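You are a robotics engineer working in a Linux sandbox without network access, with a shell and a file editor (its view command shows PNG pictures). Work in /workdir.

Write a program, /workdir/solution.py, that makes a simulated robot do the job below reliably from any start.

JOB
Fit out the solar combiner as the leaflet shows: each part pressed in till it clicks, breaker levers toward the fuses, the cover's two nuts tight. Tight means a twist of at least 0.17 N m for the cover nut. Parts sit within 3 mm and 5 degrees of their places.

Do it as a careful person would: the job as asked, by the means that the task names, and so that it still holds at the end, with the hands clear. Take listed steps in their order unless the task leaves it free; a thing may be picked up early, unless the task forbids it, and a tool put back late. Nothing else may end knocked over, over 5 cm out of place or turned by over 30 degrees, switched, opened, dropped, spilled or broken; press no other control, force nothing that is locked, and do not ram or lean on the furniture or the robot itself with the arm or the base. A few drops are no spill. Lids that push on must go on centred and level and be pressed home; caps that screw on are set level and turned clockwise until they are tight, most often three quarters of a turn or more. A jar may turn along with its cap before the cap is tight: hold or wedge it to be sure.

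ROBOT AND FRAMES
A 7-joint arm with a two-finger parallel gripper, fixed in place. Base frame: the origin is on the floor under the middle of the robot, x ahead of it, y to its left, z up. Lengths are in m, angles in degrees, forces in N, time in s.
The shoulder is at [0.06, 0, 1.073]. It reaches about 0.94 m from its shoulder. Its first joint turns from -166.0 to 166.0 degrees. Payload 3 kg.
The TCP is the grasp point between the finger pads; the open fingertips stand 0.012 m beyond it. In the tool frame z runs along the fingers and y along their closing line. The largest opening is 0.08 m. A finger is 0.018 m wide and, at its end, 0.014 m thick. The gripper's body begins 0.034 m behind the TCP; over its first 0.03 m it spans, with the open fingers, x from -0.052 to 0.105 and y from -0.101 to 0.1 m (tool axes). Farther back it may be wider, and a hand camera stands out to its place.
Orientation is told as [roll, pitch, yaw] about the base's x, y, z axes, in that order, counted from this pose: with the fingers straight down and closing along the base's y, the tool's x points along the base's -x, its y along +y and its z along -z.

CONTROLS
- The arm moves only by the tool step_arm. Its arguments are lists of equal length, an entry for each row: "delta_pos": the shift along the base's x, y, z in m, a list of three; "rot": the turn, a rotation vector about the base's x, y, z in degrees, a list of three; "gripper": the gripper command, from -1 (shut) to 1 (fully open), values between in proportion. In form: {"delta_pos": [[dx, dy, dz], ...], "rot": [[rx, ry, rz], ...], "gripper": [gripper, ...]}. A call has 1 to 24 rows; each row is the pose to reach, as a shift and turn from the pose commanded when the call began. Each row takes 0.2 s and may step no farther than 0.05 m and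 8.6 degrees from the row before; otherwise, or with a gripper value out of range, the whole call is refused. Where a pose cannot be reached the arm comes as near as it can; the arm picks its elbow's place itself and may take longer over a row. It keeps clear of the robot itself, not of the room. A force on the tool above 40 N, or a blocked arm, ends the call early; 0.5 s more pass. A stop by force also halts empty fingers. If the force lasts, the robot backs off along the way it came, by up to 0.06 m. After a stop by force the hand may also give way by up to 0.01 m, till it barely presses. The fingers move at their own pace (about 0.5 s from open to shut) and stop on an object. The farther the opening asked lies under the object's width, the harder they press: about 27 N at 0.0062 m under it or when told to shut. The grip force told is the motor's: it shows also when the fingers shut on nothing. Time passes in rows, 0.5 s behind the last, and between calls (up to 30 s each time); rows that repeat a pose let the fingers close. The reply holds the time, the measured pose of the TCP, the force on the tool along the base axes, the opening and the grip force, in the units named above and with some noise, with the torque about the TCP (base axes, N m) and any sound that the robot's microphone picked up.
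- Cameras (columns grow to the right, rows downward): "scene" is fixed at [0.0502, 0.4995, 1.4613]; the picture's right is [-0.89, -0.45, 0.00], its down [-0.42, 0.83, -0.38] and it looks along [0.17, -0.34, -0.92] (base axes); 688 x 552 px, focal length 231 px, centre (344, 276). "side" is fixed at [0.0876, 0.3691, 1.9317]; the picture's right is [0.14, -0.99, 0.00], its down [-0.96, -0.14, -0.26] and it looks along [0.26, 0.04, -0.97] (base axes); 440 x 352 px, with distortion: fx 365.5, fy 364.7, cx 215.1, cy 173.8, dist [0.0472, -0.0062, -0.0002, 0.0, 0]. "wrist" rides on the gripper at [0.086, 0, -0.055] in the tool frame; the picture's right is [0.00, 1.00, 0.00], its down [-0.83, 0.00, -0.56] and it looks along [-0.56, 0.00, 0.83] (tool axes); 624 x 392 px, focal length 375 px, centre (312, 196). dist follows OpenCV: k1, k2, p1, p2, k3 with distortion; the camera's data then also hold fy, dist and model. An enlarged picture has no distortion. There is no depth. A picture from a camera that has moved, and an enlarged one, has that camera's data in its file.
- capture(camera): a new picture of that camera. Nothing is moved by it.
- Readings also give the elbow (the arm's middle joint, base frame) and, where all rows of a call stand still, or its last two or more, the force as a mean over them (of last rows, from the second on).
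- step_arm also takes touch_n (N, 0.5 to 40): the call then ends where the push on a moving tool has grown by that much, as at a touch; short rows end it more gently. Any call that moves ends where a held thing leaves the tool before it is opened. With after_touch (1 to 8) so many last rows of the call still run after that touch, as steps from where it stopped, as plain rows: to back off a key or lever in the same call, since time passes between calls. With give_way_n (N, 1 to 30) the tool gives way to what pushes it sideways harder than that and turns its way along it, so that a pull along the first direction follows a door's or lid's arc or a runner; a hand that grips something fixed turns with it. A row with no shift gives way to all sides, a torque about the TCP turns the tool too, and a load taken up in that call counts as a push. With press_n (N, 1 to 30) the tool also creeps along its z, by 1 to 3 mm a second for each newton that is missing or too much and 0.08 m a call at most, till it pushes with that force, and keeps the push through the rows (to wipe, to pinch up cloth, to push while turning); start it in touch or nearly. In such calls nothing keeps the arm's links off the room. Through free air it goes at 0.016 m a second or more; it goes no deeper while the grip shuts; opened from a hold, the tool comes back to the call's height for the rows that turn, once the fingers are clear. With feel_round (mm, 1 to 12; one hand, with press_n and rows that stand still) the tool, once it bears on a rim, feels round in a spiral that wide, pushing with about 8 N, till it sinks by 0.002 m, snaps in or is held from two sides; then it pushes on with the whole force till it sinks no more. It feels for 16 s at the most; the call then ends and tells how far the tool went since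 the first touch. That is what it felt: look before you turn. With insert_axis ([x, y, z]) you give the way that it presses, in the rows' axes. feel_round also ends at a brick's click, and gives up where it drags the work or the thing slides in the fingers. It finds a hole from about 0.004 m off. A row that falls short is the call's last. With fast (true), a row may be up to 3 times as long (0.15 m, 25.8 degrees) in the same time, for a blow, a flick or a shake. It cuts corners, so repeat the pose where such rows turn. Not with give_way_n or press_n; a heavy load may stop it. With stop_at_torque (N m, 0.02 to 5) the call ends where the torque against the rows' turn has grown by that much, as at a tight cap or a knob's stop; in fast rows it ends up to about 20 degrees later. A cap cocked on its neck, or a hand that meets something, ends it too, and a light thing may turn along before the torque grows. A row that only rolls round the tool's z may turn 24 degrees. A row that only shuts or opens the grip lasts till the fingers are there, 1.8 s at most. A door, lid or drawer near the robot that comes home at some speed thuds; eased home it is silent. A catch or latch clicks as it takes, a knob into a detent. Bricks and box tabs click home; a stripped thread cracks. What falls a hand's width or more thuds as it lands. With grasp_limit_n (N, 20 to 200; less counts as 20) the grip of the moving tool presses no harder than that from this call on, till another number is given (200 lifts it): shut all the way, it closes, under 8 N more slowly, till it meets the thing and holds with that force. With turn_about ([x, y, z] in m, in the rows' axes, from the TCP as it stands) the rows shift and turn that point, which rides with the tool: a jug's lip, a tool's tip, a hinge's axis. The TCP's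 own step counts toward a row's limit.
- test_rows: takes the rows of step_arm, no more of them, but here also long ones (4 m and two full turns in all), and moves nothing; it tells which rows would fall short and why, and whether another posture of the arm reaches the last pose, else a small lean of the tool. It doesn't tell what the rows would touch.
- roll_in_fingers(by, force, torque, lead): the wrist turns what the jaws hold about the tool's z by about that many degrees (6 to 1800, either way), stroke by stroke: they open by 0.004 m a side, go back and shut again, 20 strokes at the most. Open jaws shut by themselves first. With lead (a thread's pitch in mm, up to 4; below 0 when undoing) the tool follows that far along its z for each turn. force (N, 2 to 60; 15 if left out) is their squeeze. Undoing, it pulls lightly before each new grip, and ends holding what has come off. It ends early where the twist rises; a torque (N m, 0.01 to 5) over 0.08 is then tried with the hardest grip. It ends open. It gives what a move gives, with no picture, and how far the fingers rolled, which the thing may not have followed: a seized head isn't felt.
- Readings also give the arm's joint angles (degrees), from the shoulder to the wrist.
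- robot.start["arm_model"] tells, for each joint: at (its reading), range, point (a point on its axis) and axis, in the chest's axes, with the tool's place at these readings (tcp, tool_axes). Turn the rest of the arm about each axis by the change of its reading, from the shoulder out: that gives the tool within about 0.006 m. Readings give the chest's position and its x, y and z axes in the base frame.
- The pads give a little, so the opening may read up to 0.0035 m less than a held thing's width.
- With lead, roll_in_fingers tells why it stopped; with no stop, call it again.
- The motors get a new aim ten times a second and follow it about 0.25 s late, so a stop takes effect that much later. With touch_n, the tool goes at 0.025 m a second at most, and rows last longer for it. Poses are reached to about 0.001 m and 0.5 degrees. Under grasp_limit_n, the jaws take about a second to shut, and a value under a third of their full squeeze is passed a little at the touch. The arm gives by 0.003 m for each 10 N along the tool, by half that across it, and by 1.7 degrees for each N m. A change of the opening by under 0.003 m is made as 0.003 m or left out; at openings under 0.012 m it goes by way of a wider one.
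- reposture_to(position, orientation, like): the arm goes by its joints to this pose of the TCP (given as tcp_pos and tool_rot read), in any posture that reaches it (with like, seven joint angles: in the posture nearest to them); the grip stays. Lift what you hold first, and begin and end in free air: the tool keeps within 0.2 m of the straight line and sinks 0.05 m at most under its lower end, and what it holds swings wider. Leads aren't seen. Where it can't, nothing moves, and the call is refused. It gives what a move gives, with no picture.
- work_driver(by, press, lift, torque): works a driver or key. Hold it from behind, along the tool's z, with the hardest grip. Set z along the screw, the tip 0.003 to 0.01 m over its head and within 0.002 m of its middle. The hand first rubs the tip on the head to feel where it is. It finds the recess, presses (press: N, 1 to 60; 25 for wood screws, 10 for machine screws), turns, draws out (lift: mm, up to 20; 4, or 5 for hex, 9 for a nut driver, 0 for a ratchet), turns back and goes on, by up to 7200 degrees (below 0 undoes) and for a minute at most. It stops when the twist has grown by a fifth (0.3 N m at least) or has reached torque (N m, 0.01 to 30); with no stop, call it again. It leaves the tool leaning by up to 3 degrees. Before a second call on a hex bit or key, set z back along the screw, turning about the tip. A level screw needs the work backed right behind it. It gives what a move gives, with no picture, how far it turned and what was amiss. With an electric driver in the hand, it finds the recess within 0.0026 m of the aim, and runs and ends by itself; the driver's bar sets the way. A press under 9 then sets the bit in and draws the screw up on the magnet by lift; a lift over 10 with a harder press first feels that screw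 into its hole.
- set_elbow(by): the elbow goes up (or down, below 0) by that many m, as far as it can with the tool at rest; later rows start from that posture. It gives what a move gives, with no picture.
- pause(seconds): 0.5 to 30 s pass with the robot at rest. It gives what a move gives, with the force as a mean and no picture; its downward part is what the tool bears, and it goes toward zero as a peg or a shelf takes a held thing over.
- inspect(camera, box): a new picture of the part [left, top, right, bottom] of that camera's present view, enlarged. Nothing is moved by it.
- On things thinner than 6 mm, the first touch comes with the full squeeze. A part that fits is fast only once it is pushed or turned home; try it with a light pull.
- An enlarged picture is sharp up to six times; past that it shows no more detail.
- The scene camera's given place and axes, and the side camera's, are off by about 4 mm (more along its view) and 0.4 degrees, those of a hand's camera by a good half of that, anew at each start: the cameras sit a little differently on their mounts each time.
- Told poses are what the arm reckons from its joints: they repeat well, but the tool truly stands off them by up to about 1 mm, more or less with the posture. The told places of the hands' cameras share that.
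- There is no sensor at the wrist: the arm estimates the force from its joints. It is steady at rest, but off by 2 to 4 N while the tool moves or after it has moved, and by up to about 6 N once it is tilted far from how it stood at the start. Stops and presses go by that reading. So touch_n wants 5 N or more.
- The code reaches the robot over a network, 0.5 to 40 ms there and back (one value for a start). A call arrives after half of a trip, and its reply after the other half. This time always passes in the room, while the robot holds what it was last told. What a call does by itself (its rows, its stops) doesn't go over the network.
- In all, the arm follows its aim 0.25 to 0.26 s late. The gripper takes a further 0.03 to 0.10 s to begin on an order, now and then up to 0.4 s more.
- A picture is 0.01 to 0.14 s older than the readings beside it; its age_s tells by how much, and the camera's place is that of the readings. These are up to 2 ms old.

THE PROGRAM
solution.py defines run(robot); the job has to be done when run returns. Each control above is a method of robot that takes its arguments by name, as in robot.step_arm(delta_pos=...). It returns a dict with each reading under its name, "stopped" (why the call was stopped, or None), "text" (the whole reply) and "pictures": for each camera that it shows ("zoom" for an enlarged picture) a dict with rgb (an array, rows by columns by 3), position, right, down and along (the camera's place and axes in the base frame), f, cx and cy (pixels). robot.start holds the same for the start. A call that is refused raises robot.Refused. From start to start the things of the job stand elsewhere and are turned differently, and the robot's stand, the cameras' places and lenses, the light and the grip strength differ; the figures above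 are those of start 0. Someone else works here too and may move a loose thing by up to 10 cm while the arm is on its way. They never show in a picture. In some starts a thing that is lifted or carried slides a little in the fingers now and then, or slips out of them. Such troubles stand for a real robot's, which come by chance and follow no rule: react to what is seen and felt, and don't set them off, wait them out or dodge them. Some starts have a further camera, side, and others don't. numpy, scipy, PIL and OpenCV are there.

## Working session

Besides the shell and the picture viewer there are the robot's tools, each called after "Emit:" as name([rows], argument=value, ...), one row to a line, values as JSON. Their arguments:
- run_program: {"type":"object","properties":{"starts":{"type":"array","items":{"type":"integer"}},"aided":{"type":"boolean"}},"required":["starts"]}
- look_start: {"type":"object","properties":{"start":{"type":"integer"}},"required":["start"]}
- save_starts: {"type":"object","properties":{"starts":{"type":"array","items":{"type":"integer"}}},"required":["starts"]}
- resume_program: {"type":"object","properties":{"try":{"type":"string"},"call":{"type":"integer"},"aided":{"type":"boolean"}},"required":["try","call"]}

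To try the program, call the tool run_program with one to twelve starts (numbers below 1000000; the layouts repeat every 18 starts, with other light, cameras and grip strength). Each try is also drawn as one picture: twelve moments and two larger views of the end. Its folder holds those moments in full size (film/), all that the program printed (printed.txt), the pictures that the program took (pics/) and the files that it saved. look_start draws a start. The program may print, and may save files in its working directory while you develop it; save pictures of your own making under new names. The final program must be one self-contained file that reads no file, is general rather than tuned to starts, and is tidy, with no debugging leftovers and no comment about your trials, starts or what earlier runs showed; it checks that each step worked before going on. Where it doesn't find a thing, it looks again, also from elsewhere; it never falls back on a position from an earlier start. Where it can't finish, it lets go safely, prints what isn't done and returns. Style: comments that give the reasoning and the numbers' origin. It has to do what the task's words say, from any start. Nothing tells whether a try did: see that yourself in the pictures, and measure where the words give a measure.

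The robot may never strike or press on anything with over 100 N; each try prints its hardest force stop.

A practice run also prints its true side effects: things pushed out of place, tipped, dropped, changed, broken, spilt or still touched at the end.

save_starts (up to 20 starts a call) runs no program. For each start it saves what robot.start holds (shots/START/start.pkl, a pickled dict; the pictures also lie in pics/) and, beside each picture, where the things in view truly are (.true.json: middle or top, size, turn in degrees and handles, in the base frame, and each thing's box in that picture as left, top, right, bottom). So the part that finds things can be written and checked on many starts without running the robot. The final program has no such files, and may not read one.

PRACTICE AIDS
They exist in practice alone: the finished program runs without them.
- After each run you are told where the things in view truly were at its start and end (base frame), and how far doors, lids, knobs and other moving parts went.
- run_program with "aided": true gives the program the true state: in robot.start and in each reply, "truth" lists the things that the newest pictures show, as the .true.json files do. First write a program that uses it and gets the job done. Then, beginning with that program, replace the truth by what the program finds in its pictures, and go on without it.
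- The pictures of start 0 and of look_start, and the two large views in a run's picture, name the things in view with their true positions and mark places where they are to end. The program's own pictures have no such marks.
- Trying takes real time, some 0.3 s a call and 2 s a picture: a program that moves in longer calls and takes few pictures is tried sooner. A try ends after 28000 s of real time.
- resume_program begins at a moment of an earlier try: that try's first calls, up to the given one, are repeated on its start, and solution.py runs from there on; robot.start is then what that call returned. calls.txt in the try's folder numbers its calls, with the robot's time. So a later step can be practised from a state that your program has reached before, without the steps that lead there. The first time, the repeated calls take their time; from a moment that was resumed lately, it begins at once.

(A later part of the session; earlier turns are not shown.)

```bash
cd /workdir && cat src/i_plan.py
```

```text
# ---------------------------------------------------------------- planning

# Leans of the hand at a pick. Close to the bench, the block beside the fingers allows 55 degrees one way and the
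# camera 35 the other way; 40 mm higher up it is 70 and 45. A lean at the pick and the opposite one at the
# set-down make the quarter turn that stands a lying part up.
LEANS = (0, -10, 10, -20, 20, -30, 30, -35, -40, 40, 50, 55, 60, 70)
SET_DOWN_LEANS = (-46, 72)
HOVER = 0.075  # far enough off for the camera to have the part in the middle of its picture
ROOM = 4 * MM  # least clearance of the hand; the fingers' places are known better, and need 1 mm
TRAVEL_ROOM = 0.018  # rows are 0.04 m apart, so nothing fits unnoticed between two of them


class Grasp:
    """grip: the part's pose in the tool frame. before: the same before the closing jaws have turned it square.

    widths: the part's between the pads, when it is square and before that.
    opening: that of the fingers on their way to it. way: the direction, in the tool frame, from which they come.
    """

    def __init__(self, grip, before, widths, opening, way, cost):
        self.grip, self.before, self.opening, self.way, self.cost = grip, before, opening, way, cost
        self.width, self.across = widths
        self.taken = grip  # the pose that measurements start from, so that their errors do not add up
        self.slid = False

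    def tool(self, at):
        return at @ inverse(self.grip)


def lean_of(tool):
    return float(np.degrees(np.arctan2(tool[2, 0], -tool[2, 2])))


def lowest(shape, at):
    return float((shape.corners @ at[2, :3]).min() + at[2, 3] - TABLE_Z)


def tool_across(point, line):
    """The pose with the pads' middle at a point, closing along a line, and as upright as that allows."""
    down = line * line[2] - UP
    down /= np.linalg.norm(down)
    return pose(point, np.c_[np.cross(line, down), line, down])


def above_bench(tool, tips, others, point):
    """Raises a grasp until the hand clears the bench and these other shapes.

    A flat thing is thus held above the point aimed at. Returns None unless the fingertips reach 4 mm past it.
    """
    while lowest(tips, tool) < point[2] - TABLE_Z - 4 * MM:
        lack = 1.3 * MM - min(lowest(tips, tool), lowest(BODY, tool) - MM, *(gap(tips, tool, *other) for other in others))
        if lack < 0:
            return tool
        tool = raised(tool, max(lack, 0.1 * MM))
    return None


class Planner:
    """Chooses grasps, resting places on the way, viewpoints and paths."""

    def __init__(self, chain, bench):
        self.chain, self.bench = chain, bench
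        # The robot's own column, which the hand must not lean into.
        self.column = (Shape([round_bar(260, (0, 1250))], solid_edges=False), shift(*chain.shoulder[:2]))
        self.ground = [apply(bench.box, corner)[:2] for corner in BOX.corners]

    def obstacles(self, besides=None):
        return self.bench.obstacles(besides) + [self.column]

    @staticmethod
    def room(tool, opening, obstacles, enough=-1.0):
        """The hand's clearance from these obstacles. Gives up once it is less than `enough`."""
        least = 1.0
        for shape, spare in ((fingers(opening), ROOM - MM), (BODY, 0.0)):
            for other in obstacles:
                least = min(least, gap(shape, tool, *other) + spare)
                if least < enough:
                    return least
        return least

    def strain(self, tool, obstacles):
        """How near the arm is to the ends of its travel (0 to 1); None if it cannot hold this pose."""
        joints = self.chain.solve(tool)
        if joints is None:
            return None
        _, points, _ = self.chain.forward(joints)
        forearm = np.linspace(points[5], points[3], 8)  # a link about 0.06 m in radius
        if forearm[:, 2].min() < TABLE_Z + 0.08 or any(shape.distance(apply(inverse(at), forearm)).min() < 0.068
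                                                      for shape, at in obstacles if shape is not self.column[0]):
            return None
        spare = np.minimum(joints - self.chain.low, self.chain.high - joints)
        return float(ramp(spare[4:].min(), 30, 5) + 2 * ramp(joints[3] - STRAIGHT_ELBOW, 30, 9))

    def rate(self, tools, width, margins, obstacles):
        """Cost and opening for passing through these poses with the fingers as open as fits; None if none does."""
        for margin in margins:
            opening, room = min(OPEN, width + 2 * margin * MM), 1.0
            for tool in tools:
                room = min(room, self.room(tool, opening, obstacles, ROOM))
                if room < ROOM:
                    break
            else:
                strains = [self.strain(tool, obstacles) for tool in (tools[0], tools[-1])]
                if None in strains:
                    return None
                return max(strains) + ramp(room, 15 * MM, ROOM) + (1 - margin / margins[0]), opening
        return None

    def grasps(self, kind, lying, obstacles, goal, leans=SET_DOWN_LEANS, tight=False):
        """The ten best ways to take a thing, best first.

        Only those count that leave the hand's lean within `leans` once the thing lies like `goal`.
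        tight: also those with little room, and with the hand turned from square, as far things may need.
        """
        obstacles = self.bench.near(lying, obstacles, 0.45)
        beneath = [(t.kind.bulk, t.at) for t in self.bench.things if t.kind.name == 'fuse board'
                   and gap(kind.bulk, lying, t.kind.bulk, t.at) < 0]
        skews = (0, -10, 10, -20, 20, -28, 28) if tight and not kind.round else (0,)
        ways = sorted((abs(lean) / 25 + abs(skew) / 7 + (0 if kind.round else rank / 4), rank, skew, side, lean)
                      for rank, skew, side, lean in itertools.product(
                          range(len(kind.holds)), skews, both(1), range(-45, 71, 5) if tight else LEANS))
        found = []
        for cost, rank, skew, side, lean in ways:
            line, width, point = kind.holds[rank]
            # What the 18 mm wide pads have to span:
            across = width / np.cos(np.radians(skew)) + 0.018 * abs(np.tan(np.radians(skew)))
            if abs(lying[2, :3] @ line) > 0.7 or across > OPEN - 5 * MM:
                continue
            point, tips = apply(lying, point), fingers(width + 8 * MM)
            at = pose(point) @ turn('z', skew) @ pose(-point) @ lying
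            tool = tool_across(point, side * at[:3, :3] @ line) @ turn('y', lean) @ shift(z=-PAD_MIDDLE)
            onward = goal @ inverse(at)
            then = onward @ tool
            if abs(then[2, 1]) > 0.3 or not leans[0] < lean_of(then) < leans[1] or self.chain.too_far(tool):
                continue
            tool = above_bench(tool, tips, beneath + [(kind.bulk, at)], point)
            if tool is not None and lowest(kind.bulk, goal) < MM:  # it is to be laid on the bench again
                then = above_bench(onward @ tool, tips, [], apply(onward, point))
                tool = None if then is None else inverse(onward) @ then
            if tool is None or gap(BODY, tool, kind.bulk, lying) < ROOM:
                continue
            for back in (1, 0, 9) if tight and lean else (1,):  # from above, along the fingers, or between the two
                way = tool[2, :3] - back * UP
                way /= np.linalg.norm(way)
                rated = self.rate([tool @ pose(by * way) for by in (0, 0.02, 0.045, HOVER)], across,
                                  (11, 7, 4, 2.5) if tight else (11, 7, 4), obstacles)
                if rated:
                    found.append(Grasp(inverse(tool) @ at, inverse(tool) @ lying, (width, across), rated[1], way,
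                                       cost + rated[0]))
                    break
            if len(found) == 16:
                break
        return sorted(found, key=lambda grasp: grasp.cost)[:10]

    def effort(self, thing, more=()):
        """How awkward a thing is to take, with some more obstacles about."""
        at = thing.kind.squared(thing.at)
        for tight in (False, True):
            grasps = self.grasps(thing.kind, at, self.obstacles(thing) + list(more), at, tight=tight)
            if grasps:
                return grasps[0].cost + 2 * tight
        return np.inf

    def putting(self, grasp, goal, obstacles):
        """Cost and opening for letting go of the part at `goal`; None if the hand cannot."""
        tool = grasp.tool(goal)
        if lowest(BODY, tool) < 2 * MM or lowest(fingers(grasp.width), tool) < 0.5 * MM:
            return None
        if self.room(tool, grasp.width, obstacles, ROOM) < ROOM:
            return None
        rated = self.rate([raised(tool, by) for by in (0, 0.03, 0.07)], grasp.width, (5, 3, 1.6), obstacles)
        return rated and (rated[0] + abs(lean_of(tool)) / 25, rated[1])

    def free_spots(self, kind, near, obstacles, count=10):
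        """Places to put a thing down: roomy, in easy reach, and between things that are known to be on the bench."""
        self.ground += [apply(t.at, t.kind.shape.middle)[:2] for t in self.bench.things if t.sure]
        edges = ConvexHull(self.ground).equations
        grid = np.array(list(itertools.product(range(*BENCH_X, 15), range(*BENCH_Y, 15), [5]))) * MM
        spots = apply(self.bench.box, grid)
        spots = spots[(spots[:, :2] @ edges[:, :2].T + edges[:, 2]).max(1) < -0.02]
        room = np.min([shape.distance(apply(inverse(at), spots)) for shape, at in obstacles], axis=0)
        room -= np.hypot(*np.sort(kind.bulk.high - kind.bulk.low)[1:]) / 2
        reach = np.linalg.norm(spots[:, :2] - self.chain.shoulder[:2], axis=1)
        cost = (4 * ramp(room, 0.09, 0) + 4 * np.linalg.norm(spots - near, axis=1)
                + 3 * ramp(reach, 0.62, 0.80) + 3 * ramp(reach, 0.45, 0.30))
        chosen = []
        for k in np.argsort(cost):
            if room[k] > 5 * MM and all(np.linalg.norm(spots[k] - other) > 0.07 for other in chosen):
                chosen.append(np.r_[spots[k, :2], TABLE_Z])
                if len(chosen) == count:
                    break
        return chosen

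    def lay_down(self, kind, grasp, wish):
        """Where a held part can be put on the bench, as level as may be, and best the same way up as `wish`."""
        obstacles = self.obstacles()
        spots = self.free_spots(kind, wish[:3, 3], obstacles, 4)

        def cost(lean):
            at = tool_pose((0, 0, 0), 0, lean) @ grasp.grip
            level = kind.levelled(at, 0)
            return apart(at, level)[1] / 4 + 3 * (level[2, :3] @ wish[2, :3] < 0.7)

        for lean, spot in itertools.product(sorted(range(-45, 71, 3), key=cost), spots):
            options = []
            for yaw in range(0, 360, 30):
                goal = kind.resting(pose(axes=(tool_pose(spot, yaw, lean) @ grasp.grip)[:3, :3]), spot, 0)
                goal = raised(goal, max(0.0, MM - lowest(fingers(grasp.width), grasp.tool(goal))))
                rated = self.putting(grasp, goal, self.bench.near(goal, obstacles, 0.45))
                options += [(rated[0], goal)] if rated else []
            if options:
                return min(options, key=lambda option: option[0])[1]
        raise Trouble(f'there is no room to put the {kind.name} down')

    def next_move(self, thing, step, avoiding=None):
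        """How to take a thing and where to put it: in its seat if one move can do that, else on the bench,
        standing up or lying, so that the next move or the one after it can.

        avoiding: more obstacles for the later moves. The thing then goes to another place on the bench first.
        Returns the grasp, the goal and whether that is the seat; or None.
        """
        kind, now = thing.kind, self.obstacles(thing)
        later = now + list(avoiding or ())
        seats = [raised(self.bench.box @ seat, step.short) for seat in step.seats]
        start = kind.squared(thing.at)
        spots = self.free_spots(kind, apply(start, kind.shape.middle), later)
        ratings = {}

        def best_move(grasps, goals):
            """The cheapest grasp and goal that go together, as (cost, grasp, goal), or None."""
            best = None
            for grasp, goal in itertools.product(grasps, goals):
                if best and grasp.cost >= best[0]:
                    break
                key = tuple(np.r_[grasp.grip, goal].round(4).flat)
                if key not in ratings:
                    ratings[key] = self.putting(grasp, goal, self.bench.near(goal, now, 0.45))
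                if ratings[key] and (best is None or grasp.cost + ratings[key][0] < best[0]):
                    best = (grasp.cost + ratings[key][0], grasp, goal)
            return best

        def onward(at, stops, tight=False):
            """stops: the way it is to rest at each stop."""
            obstacles = now if at is start else later
            if not stops:
                return best_move(self.grasps(kind, at, obstacles, seats[0], both(step.lean), tight), seats)
            rested = kind.resting(stops[0], (0, 0, TABLE_Z), 0)
            grasps, options, tried = self.grasps(kind, at, obstacles, rested, tight=tight), [], 0
            for spot in spots if grasps else ():
                moves = (best_move(grasps, [kind.resting(stops[0], spot, yaw)]) for yaw in range(0, 360, 20))
                for cost, grasp, goal in sorted(filter(None, moves), key=lambda move: move[0]):
                    remainder, tried = onward(kind.levelled(goal, TABLE_Z), stops[1:]), tried + 1
                    if remainder:
                        options.append((cost + remainder[0], grasp, goal))
                    if len(options) == (6 if at is start else 1):
                        break
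                if options or tried > 60:
                    break
            return min(options, key=lambda move: move[0], default=None)

        same = pose(axes=kind.levelled(start, 0)[:3, :3])
        routes = [(), (same,)][avoiding is not None:]
        if kind.name == 'comb bar':  # it cannot stand on its pins
            routes += [(ON_BACK,)]
        elif same[2, 2] < -0.9 and kind.round:  # too low for a full quarter turn; it tips the last 10 degrees by itself
            routes = [(turn('x', -100), UPRIGHT), (same, turn('x', -100), UPRIGHT)]
        elif same[2, 2] < -0.9:
            routes = [(rest, UPRIGHT) for rest in (ON_LEFT, ON_RIGHT, ON_BACK)]
        elif same[2, 2] < 0.9:
            routes = [(UPRIGHT,), (same, UPRIGHT)]
        for tight, stops in itertools.product((False, True), routes):
            move = onward(start, stops, tight)
            if move:
                return move[1], move[2], not stops
        return None

    def viewpoint(self, target, distance, prefer):
        """A pose within reach from which the camera sees `target` from well above. prefer: rates the camera's place."""
        bearing, obstacles, options = heading(target - self.chain.shoulder), self.obstacles(), []
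        for lean, swing in itertools.product((24, 12, 0, -12, -24), range(-90, 181, 30)):
            tool = Arm.viewpoint(target, bearing + swing, distance, lean)
            cost = abs(lean - 18) / 30 + abs(swing) / 150 - prefer((tool @ CAMERA)[:3, 3])
            options.append((cost, tool))
        for _, tool in sorted(options, key=lambda option: option[0]):
            if self.room(tool, OPEN, obstacles) > 0.02 and self.strain(tool, obstacles) is not None:
                return tool
        raise Trouble('there is no viewpoint within reach')

    def path(self, start, goal, opening, load=None):
        """A swing round the shoulder that rises over what is in the way. load: (shape, grip).

        A load is carried no higher than need be. The empty hand keeps above the tallest loose thing,
        since it is also used to look for things whose places are not known.
        """
        obstacles = self.obstacles()
        floor = 0.01 if load or np.linalg.norm((start - goal)[:2, 3]) < 0.06 else 0.09

        def free_height(tool):
            while tool[2, 3] < TABLE_Z + 0.42:
                shapes = [(BODY, tool), (fingers(opening), tool)] + ([(load[0], tool @ load[1])] if load else [])
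                room = min(min(lowest(*own) - floor, *(gap(*own, *other) for other in obstacles)) for own in shapes)
                if room > TRAVEL_ROOM:
                    break
                tool = raised(tool, max(TRAVEL_ROOM - room, 6 * MM))
            return tool[2, 3]

        direct = self.chain.arc(start, goal)
        middle = direct[len(direct) // 2]
        out = shift(*self.chain.shoulder[:2], middle[2, 3]) @ turn('z', self.chain.bearing(middle))
        # Where the arm cannot follow the direct way, it goes by way of an upright hand in easy reach.
        vias = [tool_pose((out @ shift(reach))[:3, 3], tool_yaw(middle)) for reach in (0.65, 0.55)]
        for swing in [direct] + [self.chain.arc(start, via) + self.chain.arc(via, goal) for via in vias]:
            swing = [start] + swing
            heights = np.pad([free_height(p) for p in swing], 1, mode='edge')
            heights = np.max([heights[:-2], heights[1:-1], heights[2:]], axis=0)
            heights = np.minimum(np.maximum.accumulate(heights), np.maximum.accumulate(heights[::-1])[::-1])
            corners = [start] + [at_height(p, z) for p, z in zip(swing, heights)] + [goal]
            if all(self.chain.solve(p, spare=2.0) is not None for p in corners[2:-2:2]):
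                break
        return [p for a, b in zip(corners, corners[1:]) if not np.allclose(a, b, atol=1e-4)
                for p in Arm.line(a, b, 0.045, 8)] + [goal]
```

```bash
cd /workdir && sed -n 1,240p src/j_job.py
```

```text
# ---------------------------------------------------------------- looking

def end_on(thing, eye):
    """Rates a viewpoint by how squarely it sees one of a plug's ends."""
    sight = eye - thing.middle
    return 6 * min(0.6, abs(sight @ thing.at[:3, 2]) / np.linalg.norm(sight))


def find_top(thing, picture):
    """Tells a plug's top by its white print, and turns its pose over if need be. Returns whether an end showed."""
    at, shape = thing.at, thing.kind.shape
    over = pose(shape.middle) @ turn('y', 180) @ pose(-shape.middle)
    if (picture.eye - thing.middle) @ at[:3, 2] < 0:
        at = at @ over
    sight = picture.eye - apply(at, (0, 0, shape.high[2]))
    if sight @ at[:3, 2] < 0.2 * np.linalg.norm(sight):
        return False
    at, _ = fit(shape, at, [picture], reach=1.5)
    points = apply(at, np.array(list(itertools.product(np.linspace(-6, 6, 9), np.linspace(-19, 19, 40), [54]))) * MM)
    if picture.unblocked(points).mean() < 0.9:
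        return False
    rgb = picture.sample(picture.project(points), picture.rgb / picture.grey)
    whiteness = (rgb.min(1) + 4) / (rgb.max(1) + 4)
    print_, ground = np.percentile(whiteness, (92, 15))
    spread = (print_ - ground) / (1.03 - ground)  # glare pales the ground; over 0.7 on the print, under 0.3 on a bare end
    keep('top', thing.kind, at, at)  # dev
    say('top', round(float(spread), 2), np.percentile(whiteness, (15, 50, 92)).round(2))  # dev
    thing.at, thing.top_known = at if spread > 0.5 else at @ over, True
    return True


class Scout:
    """Takes the hand camera round, and keeps the bench's state up to date."""

    def __init__(self, arm):
        self.arm, self.bench, self.planner = arm, None, None
        self.eyes = []  # where it has lately looked from; a second look is to show something new

    def go(self, goal, load=None):
        self.arm.follow(self.planner.path(self.arm.pose, goal, self.arm.opening, load))
        self.arm.raise_elbow()

    def begin(self, start):
        """Finds the box, calibrates the hand camera on it, and surveys the bench."""
        match, box = max((spot_box(Picture(data)) for data in start['pictures'].values()), key=lambda found: found[0])
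        if match < BOX_MATCH:
            box = self.sweep_for_box()
        self.bench = Bench(box)
        self.planner = Planner(self.arm.chain, self.bench)
        marks = apply(box, [(x, y, FLOOR * MM) for x in both(0.075) for y in (-0.065, 0.058)])
        close = []
        for swing in (270, 180, 90):
            self.go(Arm.viewpoint(marks.mean(0), heading(box[:, 0]) + swing, 0.27, 12))
            close.append(self.arm.picture(marks, 0.012))
        wide = self.survey()
        self.bench.box, self.arm.mount = calibrate(box, close + wide)
        self.bench.leaflet = spot_leaflet(wide, self.bench.box)[1]
        self.bench.update(wide)

    def sweep_for_box(self):
        """Swings the hand round at the height at which it starts, looking outward."""
        arm = self.arm
        for bearing in (0, 40, 80, -40, -80):
            view = shift(*arm.chain.shoulder[:2]) @ turn('z', bearing) @ tool_pose((0.42, 0, arm.pose[2, 3]), 180, 5)
            arm.follow(arm.chain.arc(arm.pose, view))
            match, box = spot_box(arm.picture())
            if match > BOX_MATCH:
                return box
        raise Trouble('the box is nowhere to be seen')

    def survey(self, aside=0.0):
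        """Pictures of the whole bench, in two rows of three; `aside` shifts them along it."""
        pictures, yaw = [], heading(self.bench.box[:, 0]) + 90
        self.arm.opening = OPEN
        for x, y in ((0.34, -0.06), (0, -0.06), (-0.34, -0.06), (-0.34, 0.12), (0, 0.12), (0.34, 0.12)):
            target = apply(self.bench.box, (min(x + aside, 0.36), y, 0))
            views = (Arm.viewpoint(target, yaw, 0.47, lean) for lean in range(25, -20, -5))
            view = next((view for view in views if self.arm.chain.solve(view) is not None), None)
            if view is not None:
                self.go(view)
                pictures.append(self.arm.picture())
        return pictures

    def look(self, target, distance, thing=None):
        """A picture of a place, past whatever may hide it."""
        blockers = self.bench.near(pose(target), self.bench.blockers(thing))
        around = target + np.array(list(itertools.product(both(0.02), both(0.02), [0.005])))

        def prefer(eye):
            hidden = np.any([shape.hides(apply(inverse(at), around), apply(inverse(at), eye)) for shape, at in blockers]
                            or [[False]], axis=0)
            stale = sum(ramp(np.linalg.norm(eye - other), 0.15, 0) for other in self.eyes)
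            return (end_on(thing, eye) if thing and not thing.top_known else 0.0) - 2 * hidden.mean() - 2 * stale

        self.arm.opening = OPEN
        self.go(self.planner.viewpoint(target, distance, prefer))
        picture = self.arm.picture()
        self.eyes.append(picture.eye)
        return picture

    def examine(self, thing):
        """Measures a thing from close by. Returns it as it is now known, or None if it is not there."""
        kind = thing.kind
        for _ in range(3):
            picture = self.look(thing.middle, max(0.27, 2.2 * kind.bulk.radius), thing)
            self.bench.update([picture])
            there = [t for t in self.bench.things if t.kind is kind and np.linalg.norm(t.middle - thing.middle) < 0.035]
            say('examined', kind.name, [(round(t.score, 2), miss(kind, t.at)) for t in there])  # dev
            if not there:
                return None
            thing = max(there, key=lambda t: t.score)
            thing.view = picture
            keep('look', kind, thing.at, thing.at)  # dev
            if thing.score > CONFIRMED and (
                    thing.top_known or find_top(thing, self.arm.picture(apply(thing.at, kind.shape.corners)))):
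                return thing
        thing.score = min(thing.score, LIKELY)
        return None

    def candidates(self, kind, near=None):
        """Yields the loose parts of a kind, each freshly measured. near: where one was last put or lost."""
        done = []
        for aside in (None, -0.12, 0.1):
            if aside is not None:
                self.bench.update(self.survey(aside))
                done = []
            while True:
                things = [t for t in self.bench.things if t.kind is kind
                          and all(np.linalg.norm(t.middle - place) > 0.02 for place in done)]
                if not things:
                    break
                thing = max(things, key=lambda t: t.score + (near is not None and np.linalg.norm(t.middle - near) < 0.12))
                done.append(thing.middle)
                thing = self.examine(thing)
                if thing:
                    done.append(thing.middle)
                    yield thing
            if any(t.kind is kind and t.score > CONFIRMED for t in self.bench.things):
                return


# ---------------------------------------------------------------- handling

# How far (mm and degrees, along and about the tool's axes) a part may be from where it was gripped.
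GRIPPED = (0.5, 0.4, 0.5, 1.0, 2.5, 1.0)
SLID = (3.0, 0.4, 3.0, 1.0, 8.0, 1.0)  # the pads still fix three of the six
ASKEW = (3.0, 1.5, 3.0, 6.0, 8.0, 6.0)
GOOD_FIT = 0.62  # a part that sits as thought has 0.7 to 0.9 of its edges borne out
BOX_DRIFT = (1.0, 1.0, 0.7, 0.1, 0.1, 0.3)  # the box seems to shift as the arm's error changes with its posture
FIRM = 26  # N; with the overshoot of a stop this stays under the arm's own limit of 40
OVERTRAVEL = 0.012  # the arm gives 3 mm for each 10 N, so a firm push is aimed this far past the seat
NUT_TORQUE = 0.25  # N m, half as much again as is asked
NUT_PITCH = 1.0  # mm, as on any 6 mm stud
NUT_WRIST = -120  # the last joint's angle from which it has room for strokes of half a turn


class Job:
    def __init__(self, robot):
        self.robot, self.arm = robot, Arm(robot)
        self.scout = Scout(self.arm)
        self.held = self.grasp = None
        self.place = None  # where the part in work was last put down or lost

    @property
    def bench(self):
        return self.scout.bench

    @property
    def planner(self):
        return self.scout.planner

    def held_at(self):
        return self.arm.pose @ self.grasp.grip

    def carry(self, goal):
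        self.scout.go(self.grasp.tool(goal), (self.held.kind.bulk, self.grasp.grip))

    def measure_grip(self, picture):
        """Finds how the held part sits in the fingers. Returns the share of its edges that bear that out."""
        tool, kind, grasp = self.arm.pose, self.held.kind, self.grasp
        at, quality = fit(kind.shape, tool @ grasp.taken, [picture], GRIPPED, 2.0, tool[:3, :3])
        first = quality  # dev
        # A slide goes downward and turns the part about the closing line. A corner that catches in a pad's groove
        # leaves it askew. Depth shows poorly in one picture, so either is believed only if it explains clearly more.
        slides = [raised(tool, -drop * MM) @ turn('y', angle) @ grasp.taken
                  for drop, angle in itertools.product((0, 4, 8, 13), (0, -12, 12, -25, 25))]
        skews = [tool @ grasp.before] + [tool @ turn(axis, a) @ grasp.taken for axis in 'xz' for a in (-20, -10, 10, 20)]
        moved = False
        for likely, others, freedom in ((slides[:1], slides[1:], SLID), ([], skews, ASKEW)):
            finds = [fit(kind.shape, start, [picture], freedom, 3.0, tool[:3, :3])
                     for start in likely + (others if quality < GOOD_FIT else [])]
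            other, better = max(finds, key=lambda found: found[1], default=(at, 0))
            if better > quality + 0.1:
                at, quality, moved = other, better, True
        at = kind.unspun(at, tool @ grasp.taken)
        keep('grip', kind, tool @ grasp.taken, at)  # dev
        say('grip', round(first, 2), round(quality, 2), 'SLID' if moved else '', brief(inverse(grasp.taken) @ inverse(tool) @ at), miss(kind, at))  # dev
        grasp.grip = inverse(tool) @ at
        if moved:
            grasp.taken, grasp.slid = grasp.grip, True
        return quality

    def pick(self, thing, grasp):
        arm, kind = self.arm, thing.kind

        def backed_off(by):
            return kind.squared(thing.at) @ inverse(grasp.before) @ pose(by * grasp.way)

        arm.opening, self.place = grasp.opening, thing.middle
        self.scout.go(backed_off(HOVER))
        picture = arm.picture()
        found = self.bench.remeasure(thing, [picture])
        keep('hover', kind, thing.at, found[0] if found else thing.at)  # dev
        say('hover', found and (round(found[1], 2), brief(inverse(thing.at) @ found[0]), miss(kind, found[0])))  # dev
        if found and thing.view and self.bench.is_propped(thing, picture):
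            raise Trouble(f'the {kind.name} lies on something')
        if found and found[1] < 0.3:
            self.bench.things.remove(thing)
            raise Trouble(f'the {kind.name} is not where it was')
        if found:
            thing.at = found[0]
        tool = backed_off(0)
        if arm.move(tool, 0.005, touch_n=8) and apart(arm.pose, tool)[0] > 2.5 * MM:
            raise Trouble(f'the fingers met something on the way to the {kind.name}')
        arm.set_opening(0)
        # The pads give, so the opening reads up to 3.5 mm less than the width.
        if not grasp.width - 5 * MM < arm.width < grasp.across + 2 * MM:
            raise Trouble(f'the fingers missed the {kind.name}')
        self.bench.things.remove(thing)
        self.held, self.grasp, arm.holding = thing, grasp, True
        lifted = raised(arm.pose, 5 * MM)
        arm.follow([lifted] + arm.line(lifted, lifted @ pose(0.02 * grasp.way), 0.01))
        if self.measure_grip(arm.picture()) < 0.3:
            arm.move(tool, 0.005, touch_n=6)
            self.let_go()
            raise Trouble(f'the {kind.name} does not sit in the fingers as it should')

    def let_go(self):
```

```bash
cd /workdir && sed -n 240,470p src/j_job.py; cat src/x_dev.py src/e4.py src/e5.py build.sh ts.sh tr.sh
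```

```text
    def let_go(self):
        """Opens as far as there is room, and leaves upward."""
        arm, thing = self.arm, self.held
        thing.at = self.held_at()
        rated = self.planner.putting(self.grasp, thing.at, self.planner.obstacles(thing))
        self.held = None
        arm.set_opening(rated[1] if rated else arm.width + 6 * MM)
        arm.rise(0.06)
        return thing

    def set_down(self, goal, planned=True):
        """Puts the held part on the bench; at `goal` if the hand can still do that."""
        arm, kind, grasp = self.arm, self.held.kind, self.grasp
        for _ in range(3):
            if not planned or grasp.slid and not self.planner.putting(grasp, goal, self.planner.obstacles()):
                goal = self.planner.lay_down(kind, grasp, goal)
                say('LAYDOWN', round(lean_of(grasp.tool(goal))), brief(goal))  # dev
            planned, grasp.slid = True, False
            self.carry(raised(goal, 0.02))
            self.measure_grip(arm.picture())
            if not grasp.slid:
                break
        arm.move(grasp.tool(raised(goal, 8 * MM)), 0.01)
        arm.move(grasp.tool(raised(goal, -5 * MM)), 0.002, touch_n=6)
        thing = self.let_go()
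        thing.at, thing.placed, thing.propped, thing.view = kind.levelled(goal, TABLE_Z), True, False, None
        self.bench.things.append(thing)
        self.place = thing.middle

    def check_slide(self, step, seat):
        """A part that has slid may no longer go in from this grasp."""
        goal = raised(self.bench.box @ seat, step.short)
        if self.grasp.slid and (abs(lean_of(self.grasp.tool(goal))) > step.lean + 2
                                or not self.planner.putting(self.grasp, goal, self.planner.obstacles())):
            raise Trouble(f'the {step.kind.name} has slid too far in the fingers')

    def aim(self, step, seat, above):
        """Measures part and box in one picture and brings the part to just `above` its entry. Returns the seat's pose."""
        arm, bench = self.arm, self.bench
        picture = arm.picture()
        self.measure_grip(picture)
        self.check_slide(step, seat)
        blockers = [(self.held.kind.bulk, self.held_at())] + [(t.kind.bulk, t.at) for t in bench.fitted]
        box, quality = fit(BOX, bench.box, [picture], BOX_DRIFT, 2.0, bench.box[:3, :3], blockers)
        keep('box', None, bench.box, box)  # dev
        say('box', round(quality, 2), brief(inverse(bench.box) @ box))  # dev
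        goal = (box if quality > 0.5 else bench.box) @ seat
        arm.settle(self.grasp.tool(raised(goal, step.entry + above)))
        return goal

    def lower(self, step, seat):
        """Brings the held part into its place, and has it click there if it can be pushed that far from this grasp."""
        arm, clicks = self.arm, step.kind.top and not step.short
        for last in (False, False, True):
            self.aim(step, seat, 5 * MM)
            goal = self.aim(step, seat, 3 * MM)

            def is_in(lenient):
                return arm.clicked or (lenient or not clicks) and self.held_at()[2, 3] - goal[2, 3] < step.inside

            arm.clicked = False
            arm.move(self.grasp.tool(raised(goal, step.short or -OVERTRAVEL)), 0.002, touch_n=step.push)
            say('down', brief(inverse(goal) @ self.held_at()), arm.clicked)  # dev
            if not is_in(False):  # a small circling finds the opening, and frees a part that is held by friction
                arm.follow([arm.pose] * 5, press_n=FIRM + 4 if clicks else 10, feel_round=2.5, insert_axis=[0, 0, -1])
                say('FELT', brief(inverse(goal) @ self.held_at()), arm.clicked)  # dev
            if is_in(last or self.held_at()[2, 3] < goal[2, 3] + MM):
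                return
            arm.rise(step.entry + 0.015)
        raise Trouble(f'the {step.kind.name} does not go into its place')

    def push_home(self, thing):
        """Pushes a part down with the shut fingers. Returns how far above its seat it then stands."""
        arm, goal = self.arm, thing.at
        point, line = thing.kind.top
        obstacles = self.planner.obstacles(thing)
        tools = [tool_across(apply(goal, point), side * goal[:3, :3] @ line) @ shift(z=-FINGERTIP) for side in both(1)]
        tool = min(tools, key=lambda tool: (self.planner.rate([tool], 0, (1,), obstacles) or [9])[0])
        arm.opening = 0.0
        self.scout.go(raised(tool, 0.03))
        arm.settle(raised(tool, 0.015))
        arm.move(raised(tool, -OVERTRAVEL), 0.002, touch_n=FIRM + 4)
        height = arm.pose[2, 3] - tool[2, 3]
        arm.move(raised(tool, 0.05), 0.015)
        say('PUSHED', round(height / MM, 1), arm.clicked)  # dev
        return height

    def tighten(self):
        """Runs the held nut down its stud until the twist is reached."""
        arm = self.arm
        arm.holding = False
        for _ in range(5):  # a call ends after a minute, and the stud takes about six turns
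            reply = arm.note(self.robot.roll_in_fingers(by=1080, force=15, torque=NUT_TORQUE, lead=NUT_PITCH))
            arm.opening = arm.width
            # It is tight once a fresh grip meets the torque without turning it much farther.
            if re.search('torque asked|turns too hard', reply['stopped'] or '') and float(reply['fingers rolled']) < 45:
                return
        raise Trouble('the nut does not get tight')

    def insert(self, step, planned):
        bench = self.bench

        def wrist_off(seat):
            joints = self.arm.chain.solve(self.grasp.tool(bench.box @ seat))
            return np.inf if joints is None else abs(joints[6] - NUT_WRIST)

        seat = min(step.seats, key=wrist_off if step.kind.round else lambda seat: apart(bench.box @ seat, planned)[1])
        self.check_slide(step, seat)
        self.carry(raised(bench.box @ seat, step.entry + 0.025))
        self.lower(step, seat)
        if step.kind.round:
            self.tighten()
        bench.fitted.append(self.held)
        thing = self.held
        try:
            self.let_go()
        finally:
            thing.at = bench.box @ seat

    def secure(self, thing):
        """Makes sure that a part which has a catch has clicked."""
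        for _ in range(2):
            if thing.kind.top and not self.arm.clicked:
                self.push_home(thing)
        if thing.kind.top and not self.arm.clicked:
            say('NOCLICK')  # dev
        self.arm.picture()  # dev
        keep('left', thing.kind, thing.at, thing.at)  # dev
        say('left', miss(thing.kind, thing.at))  # dev

    # ---- the order of work

    def handle(self, thing, step, avoiding=None):
        """Makes one move with a part. Returns whether it is now fitted, or None if it cannot be moved."""
        move = self.planner.next_move(thing, step, avoiding)
        if move is None:
            say('NOPLAN', thing.kind.name)  # dev
            return None
        grasp, goal, seated = move
        say('move', thing.kind.name, round(lean_of(grasp.tool(thing.at))), round(lean_of(grasp.tool(goal))), round(grasp.width / MM), seated, 'from', (apply(inverse(self.bench.box), thing.middle) / MM).round().tolist())  # dev
        self.pick(thing, grasp)
        if seated:
            self.insert(step, goal)
        else:
            self.set_down(goal)
        self.scout.eyes.clear()
        return seated

    def put_aside(self, thing, steps):
        """Moves a part to where it can still be taken when its turn comes. Returns whether it did."""
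        turn_at = [step.kind for step in steps].index(thing.kind)
        coming = [(step.kind.bulk, self.bench.box @ step.seats[0]) for step in steps[:turn_at + 1]]
        thing = self.scout.examine(thing)
        return bool(thing) and self.handle(thing, steps[turn_at], coming) is not None

    def make_room(self, steps):
        """Takes loose parts away from the box that the next part would shut in."""
        coming = [(steps[0].kind.bulk, self.bench.box @ steps[0].seats[0])]
        later = {step.kind for step in steps[1:]}
        for thing in list(self.bench.things):
            if thing in self.bench.things and thing.kind in later and self.bench.near(thing.at, coming):
                then = self.planner.effort(thing, coming)
                if then > 2.5 and then > self.planner.effort(thing) + 1:
                    say('ROOM', thing.kind.name, round(then, 1))  # dev
                    self.put_aside(thing, steps)

    def advance(self, steps):
        """Fits the first of these parts, or else clears a neighbour out of its way."""
        step, stuck = steps[0], []
        self.make_room(steps)
        for thing in self.scout.candidates(step.kind, self.place):
            for _ in range(5):  # to fetch it, to turn it over in two moves, and to fit it
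                seated = self.handle(thing, step)
                if seated:
                    return
                if seated is None:
                    break
            stuck.append(thing)
        if not stuck:
            raise Trouble(f'no {step.kind.name} is to be seen')
        kinds = {step.kind for step in steps}
        for other in sorted(self.bench.things, key=lambda t: gap(t.kind.bulk, t.at, step.kind.bulk, stuck[0].at))[:4]:
            if other not in stuck and not other.placed and other.kind in kinds and self.put_aside(other, steps):
                return
        raise Trouble(f'the {step.kind.name} cannot be reached')

    def recover(self):
        """Puts back what is still held, gets the hand clear, and looks at where the trouble was."""
        arm = self.arm
        if self.held and arm.holding:
            arm.rise(0.02)
            self.set_down(self.held.at, planned=False)
            return
        if self.held:
            self.place, self.held = np.r_[self.held_at()[:2, 3], TABLE_Z], None
            say('LOST at', (apply(inverse(self.bench.box), self.held_at()[:3, 3]) / MM).round().tolist())  # dev
        arm.set_opening(arm.width + 6 * MM)
        arm.rise(0.07)
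        if self.place is not None:
            self.bench.update([self.scout.look(self.place, 0.33)])

    def do(self, steps):
        """Fits the first of these parts, in as many moves and tries as is reasonable."""
        self.bench.wanted = [kind for kind in KINDS.values() if not kind.holds or any(s.kind is kind for s in steps)]
        self.bench.things = [t for t in self.bench.things if t.kind in self.bench.wanted]
        self.place, troubles, shaken = None, [], False
        while len(troubles) < 8:
            try:
                if shaken:
                    shaken = False
                    self.recover()
                for _ in range(5):
                    if len(self.bench.fitted) + len(steps) > len(STEPS):
                        return self.secure(self.bench.fitted[-1])
                    self.advance(steps)
                raise Trouble(f'the {steps[0].kind.name} does not come to lie as needed')
            except Trouble as trouble:
                say('TROUBLE', trouble)  # dev
                troubles.append(trouble)
                shaken = True
        raise troubles[-1]


# ---- development wrapper (not in the final program)
import pickle, time
class Rec:
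    def __init__(s, robot):
        s.r=robot; s.start=robot.start; s.Refused=robot.Refused; s.pics=[]; s.n=0; s.f=open('trace.txt','w'); s.truth=robot.start.get('truth'); s.last=robot.start
    def __getattr__(s,name):
        def call(**k):
            r=getattr(s.r,name)(**k); s.n+=1
            if r.get('truth'): s.truth=r['truth']
            if r.get('pictures') and name in('capture','inspect'):
                p=dict(next(iter(r['pictures'].values()))); p['rgb']=cv2.imencode('.png',p['rgb'])[1]
                p.update(call=s.n,truth=r.get('truth'),tcp_pos=s.last['tcp_pos'],tool_rot=s.last['tool_rot'],width=s.last['width'],camera=k.get('camera'))
                s.pics.append(p); s.f.write(f'[{s.n}] {name} pic {len(s.pics)-1}\n')
            elif 'tcp_pos' in r:
                s.last=r
                o={a:b for a,b in k.items() if a not in('delta_pos','rot','gripper')}
                extra=[l for l in r['text'].split('\n') if l.split(':')[0] not in ('t','tcp_pos','tool_rot','ft_force','moment','width','grip_force','joint angles','elbow','chest position','chest axes',"joints allow a turn about the tool's z of")]
                d=(len(k['delta_pos']),np.round(np.array(k['delta_pos'][-1])*1000,1).tolist()) if 'delta_pos' in k else ''
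                s.f.write(f"[{s.n}] t{r['t']} {name.replace('step_arm','')} {d} {o or ''} z{r['tcp_pos'][2]} F{r['ft_force']} M{r['moment']} w{r['width']} g{r['grip_force']} {[e for e in extra if not e.startswith('mean force')] or ''} || p{r['tcp_pos']} r{r['tool_rot']} j{np.round(r['joint angles']).astype(int).tolist()}\n")
            else: s.f.write(f"[{s.n}] {name} {r.get('text')}\n")
            s.f.flush(); return r
        return call
    def say(s,*a): s.f.write('## '+' '.join(str(x) for x in a)+'\n'); s.f.flush()
    def save(s,**k): pickle.dump(dict(pics=s.pics,fits=FITS,**k),open('log.pkl','wb'))

REC=None
NM={'blue string fuse':'blue fuse','yellow string fuse':'yellow fuse','circuit breaker':'breaker','red surge plug':'red plug','green surge plug':'green plug'}
def say(*a):
    if REC: REC.say(*a)
def brief(p): return str((p[:3,3]*1000).round(1).tolist())+str(Rotation.from_matrix(p[:3,:3]).as_rotvec(degrees=True).round(1).tolist())
def miss(kind,at):
    T=[t for t in (REC.truth or []) if NM.get(t['name'],t['name'])==kind.name]
    if not T: return ''
    c=apply(at,kind.bulk.middle); t=min(T,key=lambda t:np.linalg.norm(c-t['centre']))
    return 'true-est '+str(((np.array(t['centre'])-c)@REC.job.bench.box[:3,:3]*1000).round(1).tolist())+f" z {t['centre'][2]} yaw {t.get('yaw')}"
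FITS=[]
def keep(what,kind,before,after):
    if REC: FITS.append(dict(what=what,kind=kind and kind.name,before=before,after=after,pic=len(REC.pics)-1))
import traceback
def run(robot):
    global REC
    REC=robot=Rec(robot); job=REC.job=Job(robot); t0=time.time(); k=-1
    try:
        job.scout.begin(robot.start); say('box',brief(job.bench.box),brief(job.arm.mount),[(t.kind.name,round(t.score,2)) for t in job.bench.things])
        for k in range(len(STEPS)):
            say('=====',k,STEPS[k].kind.name,round(time.time()-t0))
            job.do(STEPS[k:])
        print('done',round(time.time()-t0))
    except Exception as e:
        say('END',traceback.format_exc()); print('END',k,repr(e)[:150])
    robot.save(box=job.bench.box,mount=job.arm.mount)
import traceback
class DropJob(Job):
    def drop(self, step, rng, samples):
        arm,bench=self.arm,self.bench
        thing=next(self.scout.candidates(step.kind))
        for _ in range(3):
            grasp,goal,seated=self.planner.next_move(thing,step)
            self.pick(thing,grasp)
            if seated: break
            self.set_down(goal)
        seat=min(step.seats,key=lambda seat: apart(bench.box@seat,goal)[1])
        mode=rng.random()
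        goal=raised(bench.box@seat,step.entry+.025)
        rows=self.planner.path(arm.pose,grasp.tool(goal),arm.opening,(thing.kind.bulk,grasp.grip))
        over=[k for k,p in enumerate(rows) if (np.abs(apply(inverse(bench.box),p[:3,3])[:2])<(.135,.11)).all()]
        k=int(rng.choice(over)) if mode<.75 else len(rows)-1
        k0=max(0,k-8)
        if k0: arm.follow(rows[:k0])
        rr=rows[k0:k+2]; g=2*(grasp.width+.012)/OPEN-1
        arm.holding=False
        arm.note(self.robot.step_arm(delta_pos=[(p[:3,3]-arm.commanded[:3,3]).tolist() for p in rr]+[(rr[-1][:3,3]-arm.commanded[:3,3]).tolist()],
            rot=[turn_between(arm.commanded,p).tolist() for p in rr+rr[-1:]],gripper=[-1]*max(0,len(rr)-2)+[g]*(len(rr)+1-max(0,len(rr)-2))))
        arm.opening=arm.width
        at=self.held_at(); self.held=None; place=np.r_[at[:2,3],TABLE_Z+.03]
        arm.rise(.07); self.scout.eyes.clear()
        for _ in range(3): self.scout.look(place,.30)
        samples.append(dict(kind=thing.kind.name,at=at,pic=len(REC.pics)-3,fitted=[(t.kind.name,t.at) for t in bench.fitted],things=[(t.kind.name,t.at,t.score) for t in bench.things]))
        say('DROPPED',thing.kind.name,(apply(inverse(bench.box),at[:3,3])/MM).round().tolist(),miss(thing.kind,at))
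        self.scout.eyes.clear()
def run(robot):
    global REC
    REC=robot=Rec(robot); job=REC.job=DropJob(robot); t0=time.time(); samples=[]
    seed=int(abs(robot.start['truth'][0]['centre'][0])*1e3); rng=np.random.default_rng(seed)
    try:
        job.scout.begin(robot.start)
        fit_,drops=PLANS[int(rng.integers(len(PLANS)))]
        say('=====',fit_,drops)
        for k in fit_:
            job.bench.wanted=list(KINDS.values()); job.place=None; job.advance([STEPS[k]])
        for k in drops:
            try: job.drop(STEPS[k],rng,samples)
            except Trouble as t: say('TROUBLE',t); job.recover()
    except Exception as e:
        say('END',traceback.format_exc()); print('END',repr(e)[:150])
    print(len(samples))
    robot.save(box=job.bench.box,mount=job.arm.mount,leaflet=job.bench.leaflet,samples=samples)
PLANS=[([],[3,0,7,8,6]),([3,4],[5,1,9,10,6]),([0,3,4,5],[6,1,7,8,11]),([3,4,5,7,8],[9,10,6,11]),([12],[13,14]),([3],[4,7,9,12])]
#!/bin/sh
# lib.py: library only (offline use); solution.py: library + extra files given
cd /workdir
cat src/[a-w]_*.py > lib.py
cat src/[a-w]_*.py "$@" > solution.py
python3 -c "import ast;ast.parse(open('solution.py').read())"
#!/bin/sh
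# ts.sh RUN... : only the unusual lines
for r in "$@"; do echo "--- $r $(tail -1 runs/$r/printed.txt | cut -c1-100)"
sh tr.sh $r ${W:-170} | sed "s/'stops so far: [0-9]*,the hardest at [0-9]* N',\?//" | grep -vE "^box|^hover|^grip [0-9. ]+ \[|^examined|^top|^left|^down.*True|touch_n': (6|7|15|26)|heard: snap|^move [a-z ]* -?[01] -?[01] [0-9]* True" | awk '/^=====/{h=$0;next} {if(h){printf "%s: ",substr(h,7);h=""} print}' | grep -vE "^[0-9]+ (red|green) plug [0-9]+: move|^move (red|green) plug|^[0-9 a-z]*:? ?move comb|comb bar [0-9]+: move|PUSHED [-0-9.]* True"
done
#!/bin/sh
# tr.sh RUN : compact trace
f=runs/$1/trace.txt
sed -n '/=====/,$p' $f | grep -E "^## |stopped|heard|press|feel|roll" | sed "s/ ||.*//; s/, /,/g; s/-0\.0\b/0/g; s/\b0\.0\b/0/g; s/## //; s/; the commanded pose[^\"']*\(row's line,as far along as the tool got\)\?//; s/s line,as far along as the tool got//; s/the force on the tool changed by as much as was asked/TOUCH/; s/it sank and bears again,or is held from two sides/SANK/; s/the tool went since the first touch/went/; s/stopped in row/row/; s/,'feel_round': \([0-9]*\),'insert_axis': \[0,0,-1\]/ feel\1/; s/ M\[[^]]*\]//; s/true-est/T/" | cut -c1-${2:-250}
```

```bash
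cd /workdir && grep -h "PUSHED\|NOCLICK\|FELT" runs/01[2-6]*/trace.txt | cut -c1-100 | sort | uniq -c | sort -rn | head -30; cat sub.py t20.py t24.py t25.py; ls runs | tail -22
```

```text
      2 ## PUSHED 4.6 False
      1 ## PUSHED 1.8 True
      1 ## PUSHED 1.3 True
      1 ## PUSHED 1.2 True
      1 ## PUSHED 0.9 True
      1 ## PUSHED 0.4 True
      1 ## NOCLICK
      1 ## FELT [0.6, -0.5, -1.2][-1.3, -0.4, -0.6] True
      1 ## FELT [0.3, 0.2, -1.3][-0.7, 0.6, 0.1] True
      1 ## FELT [0.2, 0.3, -3.1][-0.7, 0.1, 0.4] True
      1 ## FELT [0.2, -0.4, -1.4][-0.7, 0.3, -0.4] True
      1 ## FELT [-0.9, -0.2, 2.6][-2.3, -1.8, -0.2] False
      1 ## FELT [-0.8, 0.3, -0.2][0.8, 1.0, -0.3] True
      1 ## FELT [-0.6, 0.5, -0.7][0.7, 1.2, 0.2] True
      1 ## FELT [-0.6, 0.4, -0.5][0.9, 0.8, -0.2] True
      1 ## FELT [-0.3, 0.3, -1.2][1.5, -0.1, -0.0] True
      1 ## FELT [-0.3, -0.3, -1.5][-0.4, 0.5, -0.1] True
def sub(p,a,b,n=1):
    p='src/'+p; s=open(p).read(); assert s.count(a)>=1,(p,a); assert n==0 or s.count(a)==n,(p,a,s.count(a)); open(p,'w').write(s.replace(a,b))
def between(p,a,b,new):
    p='src/'+p; s=open(p).read(); i=s.index(a); j=s.index(b,i) if b else len(s); open(p,'w').write(s[:i]+new+s[j:])
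# planning from odd rest poses: t20.py start
import sys; a=sys.argv[1:]; sys.argv=['x','0']
exec(open('t9.py').read())
s=int(a[0]); B=bench_from_truth(s); PL=Planner(Chain(start(s)),B)
for name,rests in (('green plug',[UPSIDE_DOWN,ON_BACK]),('cover nut',[UPSIDE_DOWN,ON_BACK]),('breaker',[ON_LEFT,ON_RIGHT,ON_BACK]),('comb bar',[turn('x',90),ON_LEFT,UPSIDE_DOWN]),('fuse guard',[ON_BACK,UPSIDE_DOWN])):
    st=next(x for x in STEPS if x.kind.name==name); th=next(t for t in B.things if t.kind is st.kind); keep=th.at
    for rest in rests:
        th.at=st.kind.resting(rest,apply(B.box,(-.26,.06,0)),20) if name!='fuse guard' else st.kind.resting(rest,(*th.middle[:2],TABLE_Z),20); txt=''; t0=time.time()
        for k in range(5):
            mv=PL.next_move(th,st)
            if not mv: txt+='FAIL'; break
            g,goal,last=mv; txt+=f'{round(g.width*1000)}:{round(lean_of(g.tool(th.at)))}>{round(lean_of(g.tool(goal)))}, '
            th.at=goal
            if last: break
        print(name,rest[2,:3].round().tolist(),txt,f'{time.time()-t0:.0f}s',flush=True)
    th.at=keep
from t4 import *
from fv import sheet,overlay
import glob,pickle
def samples(pre='016'):
    try: return pickle.load(open(f'samples{pre}.pkl','rb'))
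    except FileNotFoundError: pass
    out=[]
    for r in sorted(glob.glob(f'runs/{pre}_start*')):
        D=loadrun(r[5:])
        for s in D.get('samples',[]):
            s=dict(s,run=r[9:],box=D['box'],mount=D['mount'],leaflet=D['leaflet'],pics=D['pics'][s['pic']:s['pic']+3])
            T=[t for p in s['pics'] for t in p['truth'] if NM.get(t['name'],t['name'])==s['kind']]
            known=[apply(at,KINDS[n].bulk.middle) for n,at,*_ in s['fitted']+s['things'] if n==s['kind']]
            T=[t for t in T if all(np.linalg.norm(k-t['centre'])>.006 for k in known)]
            s['true']=min(T,key=lambda t:np.linalg.norm((t['centre']-s['at'][:3,3])[:2])) if T else None
            out.append(s)
    pickle.dump(out,open(f'samples{pre}.pkl','wb')); return out
def setup(s):
    B=Bench(s['box']); B.leaflet=s['leaflet']
    B.fitted=[Thing(KINDS[n],at,.8) for n,at in s['fitted']]; B.things=[Thing(KINDS[n],at,sc) for n,at,sc in s['things']]
    return B,[Picture(p,s['mount'],None,[(fingers(p['width']),toolof(p))]) for p in s['pics']]
if __name__=='__main__':
    S=samples(); ims=[]
    for i,s in enumerate(S):
        t=s['true']; B,P=setup(s); inv=inverse(s['box'])
        c=np.array(t['centre']) if t else s['at'][:3,3]
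        print(i,s['run'],s['kind'],(apply(inv,s['at'][:3,3])/MM).round().astype(int),t and ((apply(inv,c)/MM).round().astype(int),t['tilt']))
        p=P[0]; q=p.project(c); h=max(.05,KINDS[s['kind']].bulk.radius*1.1)*p.scale(c)
        k=110/h; M=np.array([[k,0,110-k*q[0]],[0,k,110-k*q[1]]])
        im=cv2.warpAffine((255*(p.rgb[...,::-1].clip(0,255)/255)**.7).astype(np.uint8),M,(220,220)); cv2.putText(im,str(i),(3,16),0,.6,(0,255,255),2); ims.append(im)
    sheet(ims,7)
from t24 import *
S=samples(); ims=[]; which=[int(a) for a in sys.argv[1:]] or range(len(S))
for i in which:
    s=S[i]; t=s['true']; B,P=setup(s); K=KINDS[s['kind']]; t0=time.time()
    spots=B.blobs(K,P,s['at'][:3,3]); nb=len(spots)
    st=[x for x in STEPS if x.kind is K]; seat=min((B.box@x.seats[0] for x in st),key=lambda a:np.linalg.norm(a[:2,3]-s['at'][:2,3]))
    spots.append(apply(raised(seat,.006),K.glint_at))
    th=B.hunt(K,P,spots)
    d=[round(np.linalg.norm(x-t['centre'])*1e3) for x in spots]
    if th:
        e=(apply(th.at,K.bulk.middle)-t['centre'])/MM; tilt=np.degrees(np.arccos(th.at[2,2]))
        print(i,K.name,d,f'{th.score:.2f}',e.round().astype(int),'tilt',round(tilt),t['tilt'],f'{time.time()-t0:.0f}s','' if np.abs(e).max()<2.6 else 'BAD',flush=True)
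        im=overlay(P[0],K.shape,[th.at],(260,220)); cv2.putText(im,str(i),(3,16),0,.6,(0,255,255),2); ims.append(im)
        s['found']=th.at
    else: print(i,K.name,d,'NONE',f'{time.time()-t0:.0f}s',flush=True)
sheet(ims,6)
pickle.dump({i:S[i].get('found') for i in which},open(f'found{which[0]}.pkl','wb'))
010_start0
010_start2
011_start0
011_start3
012_start0
012_start4
012_start6
013_start0
014_start6
015_start0
015_start4
015_start9
016_start1
016_start10
016_start11
016_start13
016_start16
016_start2
016_start3
016_start5
016_start7
016_start8
```

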